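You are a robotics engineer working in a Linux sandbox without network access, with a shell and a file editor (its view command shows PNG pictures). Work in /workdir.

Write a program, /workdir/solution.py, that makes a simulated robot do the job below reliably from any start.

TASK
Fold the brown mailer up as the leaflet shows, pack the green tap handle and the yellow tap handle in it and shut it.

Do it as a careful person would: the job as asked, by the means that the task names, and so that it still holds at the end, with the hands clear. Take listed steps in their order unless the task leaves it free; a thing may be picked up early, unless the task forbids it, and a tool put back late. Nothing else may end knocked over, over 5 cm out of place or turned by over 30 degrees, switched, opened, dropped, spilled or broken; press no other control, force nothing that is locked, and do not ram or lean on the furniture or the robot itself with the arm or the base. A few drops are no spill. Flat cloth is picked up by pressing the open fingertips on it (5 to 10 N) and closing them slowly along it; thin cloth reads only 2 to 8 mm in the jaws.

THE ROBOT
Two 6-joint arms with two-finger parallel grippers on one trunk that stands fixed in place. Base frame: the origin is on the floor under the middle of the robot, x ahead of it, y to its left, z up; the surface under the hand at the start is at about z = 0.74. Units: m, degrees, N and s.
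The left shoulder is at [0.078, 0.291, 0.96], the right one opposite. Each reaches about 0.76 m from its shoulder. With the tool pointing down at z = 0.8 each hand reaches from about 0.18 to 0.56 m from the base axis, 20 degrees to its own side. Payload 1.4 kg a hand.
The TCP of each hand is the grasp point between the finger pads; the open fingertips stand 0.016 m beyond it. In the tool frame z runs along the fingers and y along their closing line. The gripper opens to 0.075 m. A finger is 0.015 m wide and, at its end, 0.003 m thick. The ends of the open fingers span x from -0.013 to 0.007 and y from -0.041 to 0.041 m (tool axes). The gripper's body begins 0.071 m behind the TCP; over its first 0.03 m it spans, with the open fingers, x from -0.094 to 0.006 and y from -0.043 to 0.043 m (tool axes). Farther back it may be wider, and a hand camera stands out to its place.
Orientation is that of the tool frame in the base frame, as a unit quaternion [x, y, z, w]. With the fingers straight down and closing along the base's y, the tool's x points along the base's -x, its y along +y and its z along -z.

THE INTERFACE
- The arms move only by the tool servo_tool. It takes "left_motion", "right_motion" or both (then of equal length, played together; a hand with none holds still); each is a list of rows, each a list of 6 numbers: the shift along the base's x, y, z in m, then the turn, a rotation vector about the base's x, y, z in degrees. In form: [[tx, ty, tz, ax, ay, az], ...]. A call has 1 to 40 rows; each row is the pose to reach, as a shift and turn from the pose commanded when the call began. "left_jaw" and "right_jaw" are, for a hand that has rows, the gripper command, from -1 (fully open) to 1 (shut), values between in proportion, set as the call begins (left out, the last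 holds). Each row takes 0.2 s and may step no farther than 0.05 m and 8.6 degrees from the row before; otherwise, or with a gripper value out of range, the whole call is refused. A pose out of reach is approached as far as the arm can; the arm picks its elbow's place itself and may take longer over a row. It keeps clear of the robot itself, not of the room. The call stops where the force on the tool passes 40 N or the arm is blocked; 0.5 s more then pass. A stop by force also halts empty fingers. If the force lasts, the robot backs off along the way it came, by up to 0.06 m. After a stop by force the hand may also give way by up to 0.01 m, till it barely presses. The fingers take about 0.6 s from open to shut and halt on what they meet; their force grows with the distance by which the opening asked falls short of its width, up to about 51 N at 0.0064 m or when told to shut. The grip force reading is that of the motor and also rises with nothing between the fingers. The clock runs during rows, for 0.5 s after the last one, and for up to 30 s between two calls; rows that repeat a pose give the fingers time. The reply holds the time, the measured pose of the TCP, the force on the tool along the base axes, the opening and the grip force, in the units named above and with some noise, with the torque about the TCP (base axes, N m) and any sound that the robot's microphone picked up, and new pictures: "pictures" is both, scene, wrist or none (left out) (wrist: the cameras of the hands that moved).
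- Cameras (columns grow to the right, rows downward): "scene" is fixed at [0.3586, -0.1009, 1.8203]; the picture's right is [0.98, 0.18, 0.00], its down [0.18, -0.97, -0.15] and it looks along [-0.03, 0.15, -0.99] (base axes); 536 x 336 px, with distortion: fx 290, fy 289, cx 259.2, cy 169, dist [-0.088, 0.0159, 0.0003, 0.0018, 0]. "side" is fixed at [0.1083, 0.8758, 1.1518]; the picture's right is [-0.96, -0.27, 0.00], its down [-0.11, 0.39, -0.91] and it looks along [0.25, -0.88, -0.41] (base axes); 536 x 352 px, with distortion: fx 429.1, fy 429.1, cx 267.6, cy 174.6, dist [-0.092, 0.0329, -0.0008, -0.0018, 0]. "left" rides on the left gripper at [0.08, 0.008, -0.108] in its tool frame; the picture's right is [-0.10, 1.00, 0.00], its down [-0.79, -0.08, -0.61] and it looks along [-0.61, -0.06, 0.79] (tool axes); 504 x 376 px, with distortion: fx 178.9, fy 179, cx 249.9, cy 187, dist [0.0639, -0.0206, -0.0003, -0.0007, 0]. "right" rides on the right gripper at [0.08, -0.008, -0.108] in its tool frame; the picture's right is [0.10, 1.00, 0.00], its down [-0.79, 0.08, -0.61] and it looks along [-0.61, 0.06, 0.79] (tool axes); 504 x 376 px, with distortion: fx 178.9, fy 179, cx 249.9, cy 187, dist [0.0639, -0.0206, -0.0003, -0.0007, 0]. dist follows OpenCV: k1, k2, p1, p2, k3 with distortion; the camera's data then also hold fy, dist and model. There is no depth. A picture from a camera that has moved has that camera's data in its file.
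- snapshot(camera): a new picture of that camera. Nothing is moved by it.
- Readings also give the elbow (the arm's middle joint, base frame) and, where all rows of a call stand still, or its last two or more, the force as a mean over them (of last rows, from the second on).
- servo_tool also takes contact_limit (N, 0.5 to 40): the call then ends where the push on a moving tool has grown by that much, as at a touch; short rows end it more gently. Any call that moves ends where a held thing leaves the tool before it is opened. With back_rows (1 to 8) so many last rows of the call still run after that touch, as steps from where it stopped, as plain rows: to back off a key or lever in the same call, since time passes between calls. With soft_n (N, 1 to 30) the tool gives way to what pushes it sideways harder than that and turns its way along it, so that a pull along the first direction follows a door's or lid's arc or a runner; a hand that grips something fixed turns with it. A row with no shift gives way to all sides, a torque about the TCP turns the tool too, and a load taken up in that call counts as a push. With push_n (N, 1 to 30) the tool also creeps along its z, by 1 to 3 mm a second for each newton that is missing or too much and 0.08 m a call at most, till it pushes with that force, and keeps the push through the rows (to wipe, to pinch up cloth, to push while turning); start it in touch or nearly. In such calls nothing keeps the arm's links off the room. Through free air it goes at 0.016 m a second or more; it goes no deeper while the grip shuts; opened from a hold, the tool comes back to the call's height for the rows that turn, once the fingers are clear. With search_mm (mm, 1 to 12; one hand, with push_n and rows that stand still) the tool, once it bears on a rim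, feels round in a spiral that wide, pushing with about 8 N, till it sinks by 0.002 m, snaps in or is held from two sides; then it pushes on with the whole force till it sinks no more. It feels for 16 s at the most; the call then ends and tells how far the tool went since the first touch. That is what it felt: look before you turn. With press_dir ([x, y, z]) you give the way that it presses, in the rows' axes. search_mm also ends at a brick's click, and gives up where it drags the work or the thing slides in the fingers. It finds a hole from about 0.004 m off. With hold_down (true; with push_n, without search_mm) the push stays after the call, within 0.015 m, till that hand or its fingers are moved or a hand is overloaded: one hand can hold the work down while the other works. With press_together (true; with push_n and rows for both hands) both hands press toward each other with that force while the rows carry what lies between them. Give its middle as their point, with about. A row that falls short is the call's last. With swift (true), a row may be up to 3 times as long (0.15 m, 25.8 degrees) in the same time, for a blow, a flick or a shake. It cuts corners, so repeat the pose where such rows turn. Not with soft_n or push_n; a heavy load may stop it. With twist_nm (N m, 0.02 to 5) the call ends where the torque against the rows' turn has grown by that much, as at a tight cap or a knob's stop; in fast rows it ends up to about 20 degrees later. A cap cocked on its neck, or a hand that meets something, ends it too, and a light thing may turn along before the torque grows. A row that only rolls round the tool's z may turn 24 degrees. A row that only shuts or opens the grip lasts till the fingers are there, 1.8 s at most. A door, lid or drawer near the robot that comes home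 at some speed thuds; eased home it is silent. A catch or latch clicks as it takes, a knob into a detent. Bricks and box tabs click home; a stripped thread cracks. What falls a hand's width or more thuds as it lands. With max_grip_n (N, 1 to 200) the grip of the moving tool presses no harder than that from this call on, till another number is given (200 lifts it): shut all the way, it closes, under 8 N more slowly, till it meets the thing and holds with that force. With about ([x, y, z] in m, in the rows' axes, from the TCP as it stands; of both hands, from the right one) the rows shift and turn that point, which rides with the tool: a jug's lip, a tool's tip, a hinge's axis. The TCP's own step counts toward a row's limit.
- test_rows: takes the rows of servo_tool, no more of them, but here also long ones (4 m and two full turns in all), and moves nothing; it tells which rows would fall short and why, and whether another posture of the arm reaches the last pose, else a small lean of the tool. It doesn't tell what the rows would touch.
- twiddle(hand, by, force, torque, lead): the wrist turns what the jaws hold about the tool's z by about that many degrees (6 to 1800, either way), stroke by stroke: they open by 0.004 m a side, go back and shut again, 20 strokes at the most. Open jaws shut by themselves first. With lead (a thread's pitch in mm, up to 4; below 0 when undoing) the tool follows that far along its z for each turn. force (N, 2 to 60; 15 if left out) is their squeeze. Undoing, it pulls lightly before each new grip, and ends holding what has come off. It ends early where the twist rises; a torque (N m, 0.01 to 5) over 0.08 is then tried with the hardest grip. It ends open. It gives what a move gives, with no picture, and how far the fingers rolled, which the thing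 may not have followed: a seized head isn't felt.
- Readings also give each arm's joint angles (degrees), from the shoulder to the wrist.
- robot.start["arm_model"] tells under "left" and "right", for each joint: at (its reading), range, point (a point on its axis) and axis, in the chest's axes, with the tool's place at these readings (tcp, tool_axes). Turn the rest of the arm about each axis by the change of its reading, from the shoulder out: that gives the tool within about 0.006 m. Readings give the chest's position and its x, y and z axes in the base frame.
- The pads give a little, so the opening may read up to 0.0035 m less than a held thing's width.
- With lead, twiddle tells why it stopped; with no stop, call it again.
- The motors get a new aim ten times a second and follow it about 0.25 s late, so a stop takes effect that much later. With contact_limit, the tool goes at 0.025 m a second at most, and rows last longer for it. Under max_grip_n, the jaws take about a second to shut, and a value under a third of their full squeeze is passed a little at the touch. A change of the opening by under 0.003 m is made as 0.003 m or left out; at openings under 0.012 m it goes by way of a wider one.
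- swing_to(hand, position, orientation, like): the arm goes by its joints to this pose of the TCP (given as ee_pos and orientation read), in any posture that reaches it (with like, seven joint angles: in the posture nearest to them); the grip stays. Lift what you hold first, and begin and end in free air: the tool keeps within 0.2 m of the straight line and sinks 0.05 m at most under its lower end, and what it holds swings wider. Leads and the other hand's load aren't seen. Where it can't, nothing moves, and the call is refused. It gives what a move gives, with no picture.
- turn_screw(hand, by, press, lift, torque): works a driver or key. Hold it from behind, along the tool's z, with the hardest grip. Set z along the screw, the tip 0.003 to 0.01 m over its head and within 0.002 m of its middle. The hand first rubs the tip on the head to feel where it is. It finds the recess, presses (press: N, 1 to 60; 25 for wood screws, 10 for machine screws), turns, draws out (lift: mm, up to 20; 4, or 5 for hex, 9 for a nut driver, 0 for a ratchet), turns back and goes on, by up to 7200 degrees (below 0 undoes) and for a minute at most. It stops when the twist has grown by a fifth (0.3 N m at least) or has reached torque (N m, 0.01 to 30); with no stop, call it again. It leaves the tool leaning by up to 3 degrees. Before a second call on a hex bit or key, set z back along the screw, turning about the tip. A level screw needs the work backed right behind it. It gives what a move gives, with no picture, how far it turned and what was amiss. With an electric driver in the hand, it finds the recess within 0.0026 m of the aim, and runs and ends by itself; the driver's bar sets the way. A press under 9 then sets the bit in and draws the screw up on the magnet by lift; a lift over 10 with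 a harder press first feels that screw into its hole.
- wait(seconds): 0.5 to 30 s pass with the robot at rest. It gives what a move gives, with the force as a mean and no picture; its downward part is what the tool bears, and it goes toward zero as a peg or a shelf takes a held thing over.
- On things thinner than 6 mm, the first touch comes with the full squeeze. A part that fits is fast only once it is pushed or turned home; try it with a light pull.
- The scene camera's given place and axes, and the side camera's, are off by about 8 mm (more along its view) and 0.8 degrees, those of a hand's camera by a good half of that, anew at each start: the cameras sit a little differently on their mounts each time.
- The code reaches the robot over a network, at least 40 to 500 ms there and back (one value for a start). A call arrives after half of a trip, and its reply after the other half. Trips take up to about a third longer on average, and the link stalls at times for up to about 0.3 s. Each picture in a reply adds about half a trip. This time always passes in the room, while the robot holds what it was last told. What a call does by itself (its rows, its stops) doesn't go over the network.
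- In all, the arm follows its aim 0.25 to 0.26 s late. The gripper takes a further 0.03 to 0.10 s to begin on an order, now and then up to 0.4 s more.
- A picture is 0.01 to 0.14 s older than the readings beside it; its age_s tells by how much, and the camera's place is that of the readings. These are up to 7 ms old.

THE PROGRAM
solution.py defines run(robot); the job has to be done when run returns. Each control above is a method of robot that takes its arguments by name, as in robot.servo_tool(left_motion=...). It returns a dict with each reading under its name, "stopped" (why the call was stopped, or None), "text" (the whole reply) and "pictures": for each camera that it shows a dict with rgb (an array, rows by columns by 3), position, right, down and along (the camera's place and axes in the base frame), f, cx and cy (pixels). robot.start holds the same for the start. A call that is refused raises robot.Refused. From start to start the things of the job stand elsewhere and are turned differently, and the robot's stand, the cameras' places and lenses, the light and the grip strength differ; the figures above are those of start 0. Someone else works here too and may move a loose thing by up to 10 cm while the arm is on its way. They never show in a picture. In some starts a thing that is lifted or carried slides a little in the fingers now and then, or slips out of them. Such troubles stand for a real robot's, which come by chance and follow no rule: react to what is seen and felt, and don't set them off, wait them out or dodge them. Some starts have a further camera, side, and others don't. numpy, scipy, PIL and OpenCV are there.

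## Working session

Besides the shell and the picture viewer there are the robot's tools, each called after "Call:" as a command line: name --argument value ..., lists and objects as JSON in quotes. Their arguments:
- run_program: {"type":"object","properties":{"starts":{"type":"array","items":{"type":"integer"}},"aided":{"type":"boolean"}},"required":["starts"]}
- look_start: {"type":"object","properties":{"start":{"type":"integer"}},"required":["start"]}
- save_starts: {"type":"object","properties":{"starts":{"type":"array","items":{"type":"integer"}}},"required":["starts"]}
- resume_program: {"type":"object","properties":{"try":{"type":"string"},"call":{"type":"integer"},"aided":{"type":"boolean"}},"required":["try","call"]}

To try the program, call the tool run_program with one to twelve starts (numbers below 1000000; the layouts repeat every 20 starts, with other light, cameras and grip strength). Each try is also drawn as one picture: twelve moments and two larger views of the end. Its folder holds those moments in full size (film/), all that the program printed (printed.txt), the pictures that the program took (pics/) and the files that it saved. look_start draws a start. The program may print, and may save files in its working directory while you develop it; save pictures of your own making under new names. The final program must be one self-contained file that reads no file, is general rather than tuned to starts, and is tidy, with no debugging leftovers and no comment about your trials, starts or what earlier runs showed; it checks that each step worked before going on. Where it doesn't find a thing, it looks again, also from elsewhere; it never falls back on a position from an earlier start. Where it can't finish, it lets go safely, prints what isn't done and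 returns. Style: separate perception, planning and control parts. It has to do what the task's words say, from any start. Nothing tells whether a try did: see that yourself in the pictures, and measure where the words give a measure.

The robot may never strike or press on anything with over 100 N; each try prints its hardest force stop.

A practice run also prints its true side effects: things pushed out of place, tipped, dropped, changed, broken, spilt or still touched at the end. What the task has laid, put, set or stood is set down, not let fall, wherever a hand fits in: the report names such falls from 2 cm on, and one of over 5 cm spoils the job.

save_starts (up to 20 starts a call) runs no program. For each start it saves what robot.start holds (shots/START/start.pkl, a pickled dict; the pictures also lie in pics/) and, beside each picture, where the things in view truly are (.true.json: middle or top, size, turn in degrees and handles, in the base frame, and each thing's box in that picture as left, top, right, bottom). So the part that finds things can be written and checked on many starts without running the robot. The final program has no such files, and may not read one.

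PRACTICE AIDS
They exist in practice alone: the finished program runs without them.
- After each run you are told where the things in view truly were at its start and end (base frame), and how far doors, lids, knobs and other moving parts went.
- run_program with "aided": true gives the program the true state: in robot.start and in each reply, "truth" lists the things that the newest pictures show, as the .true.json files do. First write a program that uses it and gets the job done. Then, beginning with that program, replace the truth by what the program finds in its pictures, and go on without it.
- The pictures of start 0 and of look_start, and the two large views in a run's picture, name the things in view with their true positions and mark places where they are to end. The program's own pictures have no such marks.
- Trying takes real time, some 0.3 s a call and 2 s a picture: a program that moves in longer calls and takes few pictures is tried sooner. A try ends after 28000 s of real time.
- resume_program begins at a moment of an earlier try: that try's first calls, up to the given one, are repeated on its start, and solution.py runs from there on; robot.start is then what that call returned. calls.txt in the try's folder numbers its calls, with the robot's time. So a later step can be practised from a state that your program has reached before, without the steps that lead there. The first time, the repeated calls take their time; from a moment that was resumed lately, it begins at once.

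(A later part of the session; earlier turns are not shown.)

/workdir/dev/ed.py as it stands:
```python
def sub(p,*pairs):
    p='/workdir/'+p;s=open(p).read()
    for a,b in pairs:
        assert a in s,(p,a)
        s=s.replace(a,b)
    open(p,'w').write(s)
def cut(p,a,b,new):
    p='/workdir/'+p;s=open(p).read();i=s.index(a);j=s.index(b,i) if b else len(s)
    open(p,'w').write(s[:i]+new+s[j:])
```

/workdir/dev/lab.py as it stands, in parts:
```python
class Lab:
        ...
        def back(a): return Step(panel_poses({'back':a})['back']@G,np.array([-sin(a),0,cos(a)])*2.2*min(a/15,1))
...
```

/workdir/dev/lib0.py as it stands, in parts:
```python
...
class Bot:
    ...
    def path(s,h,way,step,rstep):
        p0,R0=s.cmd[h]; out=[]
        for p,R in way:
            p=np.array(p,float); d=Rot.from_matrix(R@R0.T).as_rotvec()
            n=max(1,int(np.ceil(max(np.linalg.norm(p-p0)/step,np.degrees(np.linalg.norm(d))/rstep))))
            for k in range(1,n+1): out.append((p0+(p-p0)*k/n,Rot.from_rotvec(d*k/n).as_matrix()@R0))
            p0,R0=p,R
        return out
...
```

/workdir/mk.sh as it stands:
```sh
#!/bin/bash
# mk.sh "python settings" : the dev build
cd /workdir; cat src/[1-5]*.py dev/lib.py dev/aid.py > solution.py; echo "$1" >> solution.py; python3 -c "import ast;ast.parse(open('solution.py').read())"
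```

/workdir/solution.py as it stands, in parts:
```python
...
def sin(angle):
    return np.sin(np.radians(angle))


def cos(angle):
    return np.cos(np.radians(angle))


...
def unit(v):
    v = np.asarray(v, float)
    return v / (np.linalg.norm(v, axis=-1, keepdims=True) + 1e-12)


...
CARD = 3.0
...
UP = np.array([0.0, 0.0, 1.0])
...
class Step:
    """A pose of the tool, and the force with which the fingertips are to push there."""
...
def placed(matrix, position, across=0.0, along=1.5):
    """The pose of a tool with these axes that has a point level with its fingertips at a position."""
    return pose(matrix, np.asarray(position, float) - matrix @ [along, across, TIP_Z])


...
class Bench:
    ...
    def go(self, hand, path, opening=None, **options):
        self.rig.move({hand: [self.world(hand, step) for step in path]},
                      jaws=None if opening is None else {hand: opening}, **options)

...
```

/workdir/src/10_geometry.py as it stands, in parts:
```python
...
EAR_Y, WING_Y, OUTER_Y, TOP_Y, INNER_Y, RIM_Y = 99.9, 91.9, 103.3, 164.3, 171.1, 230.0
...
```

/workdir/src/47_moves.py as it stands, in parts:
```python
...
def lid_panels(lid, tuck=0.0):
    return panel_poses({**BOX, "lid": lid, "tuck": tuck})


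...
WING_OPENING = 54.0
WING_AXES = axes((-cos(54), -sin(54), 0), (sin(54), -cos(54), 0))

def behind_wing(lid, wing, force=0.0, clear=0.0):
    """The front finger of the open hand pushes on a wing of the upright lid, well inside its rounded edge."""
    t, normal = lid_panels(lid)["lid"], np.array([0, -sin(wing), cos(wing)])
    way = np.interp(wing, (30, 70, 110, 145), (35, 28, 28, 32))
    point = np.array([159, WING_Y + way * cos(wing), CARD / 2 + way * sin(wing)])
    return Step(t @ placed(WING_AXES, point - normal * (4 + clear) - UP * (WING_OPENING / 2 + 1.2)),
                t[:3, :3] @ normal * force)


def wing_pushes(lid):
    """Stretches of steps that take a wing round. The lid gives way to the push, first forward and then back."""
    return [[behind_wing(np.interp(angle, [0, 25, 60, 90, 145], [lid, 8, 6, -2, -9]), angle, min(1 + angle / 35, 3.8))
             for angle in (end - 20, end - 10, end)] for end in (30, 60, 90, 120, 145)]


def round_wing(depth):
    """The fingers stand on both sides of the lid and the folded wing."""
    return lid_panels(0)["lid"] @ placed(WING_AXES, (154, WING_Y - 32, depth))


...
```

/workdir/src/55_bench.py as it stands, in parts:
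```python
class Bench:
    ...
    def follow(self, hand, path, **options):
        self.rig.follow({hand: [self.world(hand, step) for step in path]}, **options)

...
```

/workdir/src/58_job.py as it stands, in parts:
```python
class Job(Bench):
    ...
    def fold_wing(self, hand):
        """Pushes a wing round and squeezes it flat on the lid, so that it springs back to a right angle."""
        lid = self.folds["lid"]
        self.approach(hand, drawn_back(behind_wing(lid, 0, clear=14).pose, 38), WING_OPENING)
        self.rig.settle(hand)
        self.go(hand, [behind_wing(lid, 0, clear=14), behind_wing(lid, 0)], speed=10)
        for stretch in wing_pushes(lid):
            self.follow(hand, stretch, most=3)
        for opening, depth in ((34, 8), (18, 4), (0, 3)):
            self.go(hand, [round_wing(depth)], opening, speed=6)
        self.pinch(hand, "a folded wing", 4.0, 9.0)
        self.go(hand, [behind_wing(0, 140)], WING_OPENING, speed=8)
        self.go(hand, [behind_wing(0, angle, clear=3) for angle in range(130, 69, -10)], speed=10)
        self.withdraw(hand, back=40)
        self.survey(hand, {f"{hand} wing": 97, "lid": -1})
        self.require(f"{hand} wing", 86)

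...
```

View /workdir/v/s.png

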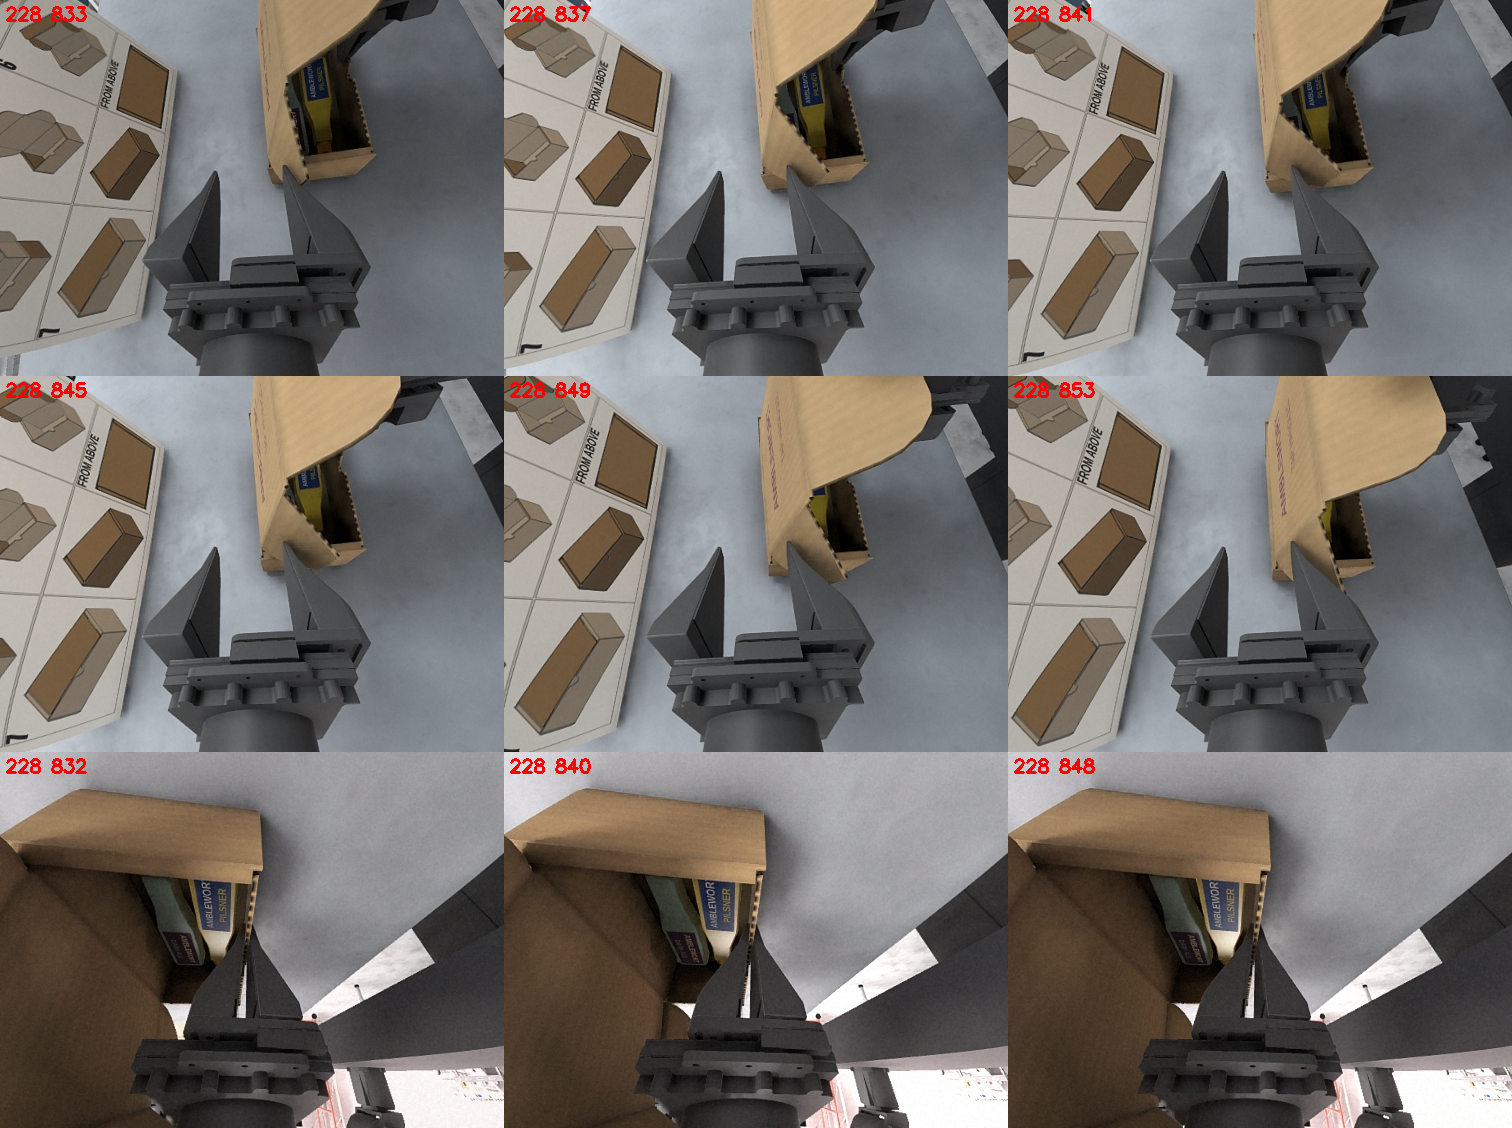

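```bash
cd /workdir; python3 - <<'E'
import sys; sys.path.insert(0,'dev')
from ed import *
sub('src/47_moves.py',
('''    """The front finger of the open hand pushes on a wing of the upright lid, well inside its rounded edge."""
''','''    """The front finger of the open hand pushes on a wing of the upright lid. It pushes far out while the lid
    gives way forward, and nearer to the crease once the lid gives way back."""
'''),
("np.interp(wing, (30, 70, 110, 145), (35, 28, 28, 32))","np.interp(wing, (65, 90, 115, 145), (36, 30, 29, 33))"),
("np.array([159, WING_Y + way","np.array([156, WING_Y + way"),
("[lid, 8, 6, -2, -9]), angle, min(1 + angle / 35, 3.8))","[lid, 8, 7, 0, -8]), angle, min(1 + angle / 40, 3.5))"))
sub('src/58_job.py',("self.follow(hand, stretch, most=3)","self.follow(hand, stretch, most=3, gain=(0.6, 0.8, 0))"))
E
./mk.sh "UNTIL=13;TRIES=1;TRACE=('fold_wing',);PEEK=('scene','right','left');RESUME=('095_start228',12)"
```

```text
(no output)
```

Call:
resume_program --try "095_start228" --call 805 --aided true

```text
start 228: the program ran to its end; ended at 1872 s after 214 calls; force stops 0; side effects: none; picture: runs/099_start228/film.png
truly, at the start (base frame, m): brown mailer middle [0.266, -0.018, 0.741], turned -105.0 degrees; green tap handle middle [0.432, 0.332, 0.749], turned -152.0 degrees; brown mailer inside top [0.27, -0.019, 0.743], turned -105.0 degrees; yellow tap handle middle [0.372, -0.281, 0.749], turned -135.0 degrees; brown mailer left inner wall middle [0.316, 0.176, 0.741], turned to -0.0 degrees (shut 90.0, open 0.0); brown mailer left wall top middle [0.308, 0.144, 0.741], turned to -0.0 degrees (shut 90.0, open 0.0); brown mailer left outer wall middle [0.299, 0.111, 0.741], turned to -0.0 degrees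 (shut 90.0, open 0.0); brown mailer left back ear middle [0.374, 0.08, 0.741], turned to 0.0 degrees (shut 90.0, open 0.0); brown mailer right back ear middle [0.313, -0.157, 0.741], turned to 0.0 degrees (shut 90.0, open 0.0); brown mailer right outer wall middle [0.232, -0.148, 0.741], turned to -0.0 degrees (shut 90.0, open 0.0); brown mailer right wall top middle [0.223, -0.181, 0.741], turned to -0.0 degrees (shut 90.0, open 0.0); brown mailer right lid wing middle [0.394, -0.17, 0.741], turned to 0.0 degrees (shut 90.0, open 0.0); brown mailer left front ear middle [0.218, 0.12, 0.741], turned to -0.0 degrees (shut 90.0, open 0.0); brown mailer left lid wing middle [0.452, 0.051, 0.741], turned to 0.0 degrees (shut 90.0, open 0.0); brown mailer back wall middle [0.345, -0.039, 0.741], turned to -0.0 degrees (shut 90.0, open 0.0); brown mailer right inner wall middle [0.215, -0.213, 0.741], turned to -0.0 degrees (shut 90.0, open 0.0)
truly, at the end (base frame, m): brown mailer middle [0.379, 0.006, 0.741], turned -88.0 degrees; green tap handle middle [0.399, 0.007, 0.752], turned 93.0 degrees; brown mailer inside top [0.383, 0.006, 0.743], turned -88.0 degrees; yellow tap handle middle [0.358, 0.003, 0.752], turned -89.0 degrees
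truly, parts that move: brown mailer left inner wall turns from 90 (shut) to 0 (open) degrees: -0 at the start, -0 to 97.7 on the way, 97.6 at the end; brown mailer left wall top turns from 90 (shut) to 0 (open) degrees: -0 at the start, -0 to 81.6 on the way, 81.6 at the end; brown mailer left outer wall turns from 90 (shut) to 0 (open) degrees: -0 at the start, -0 to 89.6 on the way, 89.6 at the end; brown mailer left back ear turns from 90 (shut) to 0 (open) degrees: 0 at the start, 0 to 89.5 on the way, 89.5 at the end; brown mailer right back ear turns from 90 (shut) to 0 (open) degrees: 0 at the start, 0 to 89.5 on the way, 89.5 at the end; brown mailer right outer wall turns from 90 (shut) to 0 (open) degrees: -0 at the start, -0 to 89.7 on the way, 89.7 at the end; brown mailer right wall top turns from 90 (shut) to 0 (open) degrees: -0 at the start, -0 to 79 on the way, 78.8 at the end; brown mailer right lid wing turns from 90 (shut) to 0 (open) degrees: 0 at the start, 0 to 72.7 on the way, 37.9 at the end
Try 1 to fold the wings: the right fingers did not get hold of a folded wing.
TROUBLE 12 fold the wings
```

```bash
cd /workdir; cat runs/099_start228/log.txt | cut -c1-220 | head -90
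```

```text
== 12 fold the wings call 805 t 0
  c813 l 92,128,102 m-2,1,-2 p0,0,0 o54 box1,0,1 
  c817 l 82,128,101 m1,1,2 p-1,0,0 o54 box1,0,1 lid=-4 Lw=6
  c821 l 75,127,104 m0,2,1 p-1,0,0 o54 box1,0,1 lid=-1 Lw=9
  c825 l 67,127,107 m0,1,-1 p-2,0,0 o54 box1,0,1 lid=5
  c829 l 61,127,107 m-2,-1,-1 p-2,1,0 o54 box1,1,1 lid=10 Lw=13
  c833 l 59,125,108 m-5,-2,-2 p-2,-1,0 o54 box1,1,1 Lw=15
  c837 l 48,118,103 m1,1,2 p-3,-2,0 o54 box0,0,1 Lw=41
  c841 l 42,112,102 m3,3,3 p-2,-2,0 o54 box0,0,1 Lw=58
  c845 l 46,107,105 m-1,2,0 p-1,-3,0 o54 box0,0,1 Lw=63
  c849 l 50,103,105 m-3,-1,0 p-1,-2,0 o54 box0,0,1 Lw=68
  c853 l 51,98,106 m-2,-1,-1 p-1,-2,0 o54 box0,0,1 lid=5 Lw=81
  c857 l 48,86,108 m3,6,-3 p1,-3,0 o54 box0,0,1 lid=-6 tuck=49 Lw=105
  c861 l 54,86,108 m-1,1,-3 p1,-1,0 o54 box0,0,1 Lw=109
  c865 l 58,83,108 m-2,-2,-3 p1,0,0 o54 box0,0,1 Lw=114
  c869 l 60,72,109 m-2,4,-5 p2,-3,0 o54 box0,0,1 lid=-12 Lw=131
  c873 l 63,72,108 m-2,-1,-4 p1,0,0 o54 box0,0,1 lid=-13 Lw=133
  c877 l 66,70,107 m-2,-2,-4 p1,0,0 o54 box0,0,1 Lw=137
  c881 l 45,62,101 m0,-1,1 p0,0,0 o34 box0,0,1 lid=-8 Lw=139
  c885 l 49,62,102 m0,-1,0 p0,0,0 o18 box1,0,1 lid=-5 Lw=156
  c889 l 49,62,102 m1,-1,1 p0,0,0 o6 box1,0,1 lid=-0 Lw=172
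  pinch a folded wing 6.1
  c894 l 56,70,105 m0,0,-1 p0,0,0 o54 box1,0,1 lid=-8 Lw=133
  c898 l 50,111,107 m-1,0,-3 p0,0,0 o54 box1,0,1 Lw=100
56 fold_wing c903 [372.9, 0.3, -1.3] d[-1, 0, 0] e[-1.3, -0.2, -0.7] fit187  | Rt~83/79
57 fold_wings c910 [376.0, 1.6, -0.9] d[3, 1, 0] e[0.8, -0.9, -0.3] fit340  | Rt~83/79
  pinch the near wall 2.6
58 fold_wings c923 [372.6, -1.4, 1.4] d[-3, 3, 0] e[-0.7, 0.2, -0.0] fit184  | Rt~83/79
  c931 r 92,130,102 m-3,1,-2 p0,0,0 o54 box2,0,0 
  c935 r 82,129,104 m0,0,-2 p-1,0,0 o54 box2,0,0 
  c939 r 74,127,106 m1,-2,-1 p-1,0,0 o54 box2,0,0 lid=-4 Rw=22
  c943 r 67,128,105 m1,0,1 p-1,0,0 o54 box2,0,0 Rw=27
  c947 r 57,126,104 m2,0,2 p-1,0,0 o54 box2,0,0 lid=7 Rw=33
  c951 r 51,122,104 m3,-1,2 p-2,1,0 o54 box2,0,0 lid=11 Rw=40
  c955 r 50,120,104 m-1,1,1 p-1,2,0 o54 box2,0,0 Rw=45
  c959 r 46,113,101 m-1,-1,3 p-1,3,0 o54 box1,0,0 lid=7 Rw=61
  c963 r 42,108,96 m3,0,8 p-1,3,0 o54 box2,0,0 lid=5 Rw=73
  c967 r 54,104,104 m-8,1,1 p0,4,0 o54 box1,0,0 lid=12 Rw=68
  c971 r 66,95,112 m-16,-2,-7 p-1,3,0 o53 box1,0,0 Rw=39
  c975 r 67,94,108 m-17,2,-3 p1,3,0 o54 box1,1,0 
  c979 r 68,94,101 m-15,7,4 p-2,2,0 o53 box1,2,0 
  c983 r 71,89,103 m-16,8,1 p-1,2,0 o53 box2,5,2 
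  c987 r 74,88,105 m-17,9,-1 p2,3,0 o54 box3,6,2 
  c991 r 75,80,104 m-16,6,0 p-1,3,0 o53 box3,8,2 
  c995 r 75,62,116 m-12,-6,-12 p0,2,0 o54 box2,8,2 
  c999 r 66,64,112 m-21,3,-9 p0,0,0 o33 box2,8,2 
  c1003 r 59,65,109 m-10,4,-6 p0,0,0 o18 box2,8,2 
  c1007 r 52,64,104 m-3,3,-1 p0,0,0 o0 box2,8,2 lid=8
  pinch a folded wing 0.0
Try 1 to fold the wings: the right fingers did not get hold of a folded wing.
  at ['fold_wings:2437', 'fold_wing:2422', 'pinch:2629', 'pinch:1914']
  state F=90 lid=8 tuck=47 Lo=90 Lt=82 Li=98 Lw=100 Rbe=90 Ro=90 Rt=79 Ri=100 Rw=38
TROUBLE 12 fold the wings
```

```bash
cd /workdir; python3 - <<'E'
import sys; sys.path.insert(0,'dev')
from ed import *
cut('src/47_moves.py','def behind_wing(','def round_wing(','''def behind_wing(lid, wing, force=0.0, clear=0.0):
    """The front finger of the open hand pushes on a wing of the upright lid. It pushes low down while the lid
    gives way forward, and then higher up, where the wing is widest."""
    t, normal = lid_panels(lid)["lid"], np.array([0, -sin(wing), cos(wing)])
    way, height = np.interp(wing, (80, 105), (35, 32)), np.interp(wing, (60, 90), (154, 163))
    point = np.array([height, WING_Y + way * cos(wing), CARD / 2 + way * sin(wing)])
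    return Step(t @ placed(WING_AXES, point - normal * (4 + clear) - UP * (WING_OPENING / 2 + 1.2)),
                t[:3, :3] @ normal * force)


def wing_pushes(lid):
    """The lid's angle, the wing's and the force that take a wing round. The lid gives way forward and then back."""
    return [(np.interp(angle, [0, 25, 60, 90, 145], [lid, 8, 7, 0, -9]), angle, min(1 + angle / 40, 3.0))
            for angle in range(10, 146, 9)]


''')
sub('src/58_job.py',("""        for stretch in wing_pushes(lid):
            self.follow(hand, stretch, most=3, gain=(0.6, 0.8, 0))
""","""        arm, harder = self.rig.arms[hand], 0.0
        for *angles, force in wing_pushes(lid):
            self.go(hand, [behind_wing(*angles, force + harder)], speed=5)
            harder = np.clip(harder + 0.15 * arm.miss @ unit(arm.push), -0.7, 2.0)
"""))
E
grep -n "def cut" -A8 dev/ed.py
./mk.sh "UNTIL=13;TRIES=1;TRACE=('fold_wing',);PEEK=('scene','right','left');RESUME=('095_start228',12)"; grep -n "def round_wing" -B4 -A3 solution.py
```

```text
7:def cut(p,a,b,new):
8-    p='/workdir/'+p;s=open(p).read();i=s.index(a);j=s.index(b,i) if b else len(s)
9-    open(p,'w').write(s[:i]+new+s[j:])
1417-    return [(np.interp(angle, [0, 25, 60, 90, 145], [lid, 8, 7, 0, -9]), angle, min(1 + angle / 40, 3.0))
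1418-            for angle in range(10, 146, 9)]
1419-
1420-
1421:def round_wing(depth):
1422-    """The fingers stand on both sides of the lid and the folded wing."""
1423-    return lid_panels(0)["lid"] @ placed(WING_AXES, (154, WING_Y - 32, depth))
1424-
```

Call:
resume_program --try "095_start228" --call 805 --aided true

```text
start 228: the program ran to its end; ended at 1863 s after 217 calls; force stops 0; side effects: handle box front is still touched; picture: runs/100_start228/film.png
truly, at the start (base frame, m): brown mailer middle [0.266, -0.018, 0.741], turned -105.0 degrees; green tap handle middle [0.432, 0.332, 0.749], turned -152.0 degrees; brown mailer inside top [0.27, -0.019, 0.743], turned -105.0 degrees; yellow tap handle middle [0.372, -0.281, 0.749], turned -135.0 degrees; brown mailer left inner wall middle [0.316, 0.176, 0.741], turned to -0.0 degrees (shut 90.0, open 0.0); brown mailer left wall top middle [0.308, 0.144, 0.741], turned to -0.0 degrees (shut 90.0, open 0.0); brown mailer left outer wall middle [0.299, 0.111, 0.741], turned to -0.0 degrees (shut 90.0, open 0.0); brown mailer left back ear middle [0.374, 0.08, 0.741], turned to 0.0 degrees (shut 90.0, open 0.0); brown mailer right back ear middle [0.313, -0.157, 0.741], turned to 0.0 degrees (shut 90.0, open 0.0); brown mailer right outer wall middle [0.232, -0.148, 0.741], turned to -0.0 degrees (shut 90.0, open 0.0); brown mailer right wall top middle [0.223, -0.181, 0.741], turned to -0.0 degrees (shut 90.0, open 0.0); brown mailer right lid wing middle [0.394, -0.17, 0.741], turned to 0.0 degrees (shut 90.0, open 0.0); brown mailer left front ear middle [0.218, 0.12, 0.741], turned to -0.0 degrees (shut 90.0, open 0.0); brown mailer left lid wing middle [0.452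, 0.051, 0.741], turned to 0.0 degrees (shut 90.0, open 0.0); brown mailer back wall middle [0.345, -0.039, 0.741], turned to -0.0 degrees (shut 90.0, open 0.0); brown mailer right inner wall middle [0.215, -0.213, 0.741], turned to -0.0 degrees (shut 90.0, open 0.0)
truly, at the end (base frame, m): brown mailer middle [0.378, 0.002, 0.741], turned -89.0 degrees; green tap handle middle [0.396, 0.002, 0.752], turned 93.0 degrees; brown mailer inside top [0.382, 0.002, 0.743], turned -89.0 degrees; yellow tap handle middle [0.357, -0.001, 0.752], turned -89.0 degrees; brown mailer front wall middle [0.327, 0.001, 0.772], turned to 90.4 degrees (shut 90.0, open 0.0); brown mailer left wall top middle [0.376, 0.102, 0.803], turned to 81.7 degrees (shut 90.0, open 0.0); brown mailer left inner wall middle [0.376, 0.098, 0.774], turned to 97.6 degrees (shut 90.0, open 0.0); brown mailer left outer wall middle [0.376, 0.105, 0.772], turned to 89.6 degrees (shut 90.0, open 0.0); brown mailer left back ear middle [0.405, 0.103, 0.771], turned to 89.4 degrees (shut 90.0, open 0.0); brown mailer back wall middle [0.43, 0.003, 0.772], turned to 89.4 degrees (shut 90.0, open 0.0); brown mailer left lid wing middle [0.415, 0.091, 0.855], turned to 100.5 degrees (shut 90.0, open 0.0); brown mailer right lid wing middle [0.419, -0.085, 0.855], turned to 100.3 degrees (shut 90.0, open 0.0); brown mailer lid middle [0.438, 0.004, 0.852], turned to -8.7 degrees (shut 90.0, open 0.0); brown mailer right inner wall middle [0.381, -0.094, 0.774], turned to 100.6 degrees (shut 90.0, open 0.0); brown mailer right wall top middle [0.381, -0.098, 0.803], turned to 78.6 degrees (shut 90.0, open 0.0); brown mailer right outer wall middle [0.381, -0.101, 0.772], turned to 89.6 degrees (shut 90.0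, open 0.0)
truly, parts that move: brown mailer left inner wall turns from 90 (shut) to 0 (open) degrees: -0 at the start, -0 to 97.7 on the way, 97.6 at the end; brown mailer left wall top turns from 90 (shut) to 0 (open) degrees: -0 at the start, -0 to 81.7 on the way, 81.7 at the end; brown mailer left outer wall turns from 90 (shut) to 0 (open) degrees: -0 at the start, -0 to 89.6 on the way, 89.6 at the end; brown mailer left back ear turns from 90 (shut) to 0 (open) degrees: 0 at the start, 0 to 89.5 on the way, 89.4 at the end; brown mailer right back ear turns from 90 (shut) to 0 (open) degrees: 0 at the start, 0 to 89.5 on the way, 89.5 at the end; brown mailer right outer wall turns from 90 (shut) to 0 (open) degrees: -0 at the start, -0 to 89.7 on the way, 89.6 at the end; brown mailer right wall top turns from 90 (shut) to 0 (open) degrees: -0 at the start, -0 to 79 on the way, 78.6 at the end; brown mailer right lid wing turns from 90 (shut) to 0 (open) degrees: 0 at the start, 0 to 172 on the way, 100.3 at the end
END t 1861.4
```

```bash
cd /workdir; cat runs/100_start228/log.txt | cut -c1-220 | head -90
```

```text
== 12 fold the wings call 805 t 0
  c812 l 90,128,100 m-1,0,-2 p0,0,0 o54 box1,0,1 Lw=2
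  c816 l 78,126,101 m1,1,1 p-1,0,0 o54 box1,0,1 lid=-2 Lw=8
  c820 l 69,126,104 m0,1,0 p-1,0,0 o54 box1,0,1 lid=4 Lw=10
  c824 l 65,125,106 m-4,0,-1 p-1,-1,0 o54 box1,0,1 lid=8 Lw=12
  c828 l 61,123,106 m-4,0,-2 p-2,-1,0 o54 box1,0,1 lid=10 Lw=15
  c832 l 54,120,105 m-2,0,-1 p-2,-2,0 o54 box1,0,1 Lw=28
  c836 l 49,116,103 m-1,1,-1 p-2,-3,0 o54 box0,0,1 Lw=42
  c840 l 43,109,102 m3,3,1 p-2,-3,0 o54 box0,0,1 Lw=61
  c844 l 45,104,108 m0,3,-2 p-1,-3,0 o54 box0,0,1 lid=8 Lw=70
  c848 l 47,101,110 m-3,1,-1 p0,-3,0 o54 box0,0,1 Lw=74
  c852 l 47,94,113 m0,2,-2 p0,-3,0 o54 box0,0,1 lid=-2 tuck=49 Lw=91
  c856 l 48,89,113 m0,2,-1 p0,-3,0 o54 box0,0,1 lid=-6 Lw=100
  c860 l 51,85,113 m0,1,-1 p1,-2,0 o54 box0,0,1 lid=-8 Lw=107
  c864 l 54,79,114 m0,2,-2 p1,-2,0 o54 box0,0,1 Lw=117
  c868 l 58,75,116 m-1,2,-4 p1,-2,0 o54 box0,0,1 lid=-12 Lw=124
  c872 l 63,71,115 m-2,2,-4 p2,-2,0 o54 box0,0,1 lid=-14 Lw=131
  c876 l 69,68,114 m-3,1,-4 p2,-1,0 o54 box0,0,1 lid=-16 Lw=137
  c880 l 44,63,104 m1,-2,-1 p0,0,0 o34 box0,0,1 lid=-8
  c884 l 52,62,105 m-3,-1,-2 p0,0,0 o16 box0,0,1 Lw=158
  c888 l 50,62,105 m0,-1,-2 p0,0,0 o6 box0,0,1 lid=-0 Lw=172
  pinch a folded wing 6.1
  c893 l 56,70,113 m0,1,-1 p0,0,0 o53 box1,0,1 lid=-9 Lw=129
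  c897 l 50,113,107 m-1,-2,-1 p0,0,0 o53 box1,0,1 Lw=101
56 fold_wing c902 [372.7, -0.3, -1.2] d[-1, -1, 0] e[-1.5, -0.8, -0.6] fit185  | Rt~83/79
57 fold_wings c909 [375.7, 0.7, -0.9] d[3, 1, 0] e[0.5, -1.8, -0.3] fit343  | Rt~83/79
  pinch the near wall 2.6
58 fold_wings c924 [371.5, 0.5, 1.3] d[-5, 4, 0] e[-0.8, 0.0, -0.1] fit182  | Rt~83/79
  c932 r 91,128,98 m-1,0,-1 p0,0,0 o54 box1,0,0 
  c936 r 76,126,100 m3,-2,1 p-1,0,0 o54 box1,0,0 lid=-5
  c940 r 69,127,102 m0,0,2 p-1,0,0 o54 box1,0,0 Rw=25
  c944 r 60,126,102 m1,0,2 p-1,1,0 o54 box1,0,0 Rw=32
  c948 r 57,124,100 m0,1,4 p-1,1,0 o54 box1,0,0 Rw=36
  c952 r 53,122,100 m-1,2,4 p-1,1,0 o54 box1,0,0 Rw=41
  c956 r 49,117,98 m-1,1,5 p-1,2,0 o54 box1,0,0 Rw=53
  c960 r 43,110,99 m3,-1,5 p-1,2,0 o54 box1,0,0 Rw=67
  c964 r 44,107,102 m0,0,4 p-1,2,0 o54 box1,1,0 lid=6 Rw=73
  c968 r 44,103,105 m0,1,4 p0,2,0 o54 box1,1,0 lid=4 Rw=79
  c972 r 46,99,109 m0,2,3 p0,3,0 o54 box1,1,0 lid=1 Rw=87
  c976 r 43,89,107 m5,-2,5 p0,3,0 o54 box1,1,0 lid=-10 Rw=101
  c980 r 48,85,109 m3,-1,3 p1,3,0 o54 box1,1,0 lid=-13 Rw=106
  c984 r 52,78,114 m2,-3,-2 p1,2,0 o54 box1,1,0 Rw=116
  c988 r 57,75,114 m0,-1,-3 p1,2,0 o54 box1,1,0 lid=-15 Rw=121
  c992 r 64,71,116 m-3,-2,-5 p2,2,0 o54 box1,1,0 Rw=131
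  c996 r 67,68,111 m-1,-1,-1 p2,1,0 o54 box1,1,0 lid=-16 Rw=136
  c1000 r 45,63,98 m0,2,5 p0,0,0 o34 box1,1,0 lid=-8 Rw=139
  c1004 r 52,62,101 m-3,1,1 p0,0,0 o18 box1,1,1 Rw=158
  c1008 r 52,61,101 m-2,1,2 p0,0,0 o7 box1,1,1 lid=-1 Rw=172
  pinch a folded wing 6.7
  c1013 r 52,70,108 m4,-1,4 p0,0,0 o54 box1,1,1 lid=-8 Rw=129
  c1017 r 44,111,101 m5,0,5 p0,0,0 o54 box1,1,1 Rw=100
59 fold_wing c1022 [371.7, 0.7, 1.5] d[0, 0, 0] e[-0.6, -0.7, 0.0] fit194  | Rt~83/79 Ri~97/101
END t 1861.4
```

```bash
cd /workdir; cat src/[1-5]*.py > solution.py; python3 -m pyflakes solution.py 2>&1 | head; cd dev; timeout 500 python3 dry.py 3 None 6 14 "(432,-15,0)" 2>&1 | tail -5; cd ..; cat src/[1-5]*.py > solution.py; cp solution.py dev/pure_101.py; wc solution.py
```

```text
python3.13: No module named pyflakes
(3, 432, -15, 0) 10 pack_handles/move_handle:132 {'elbow': 42}
(3, 432, -15, 0) 10 pack_handles/survey/look_out:133 {'elbow': 47}
  2530  14475 121576 solution.py
```

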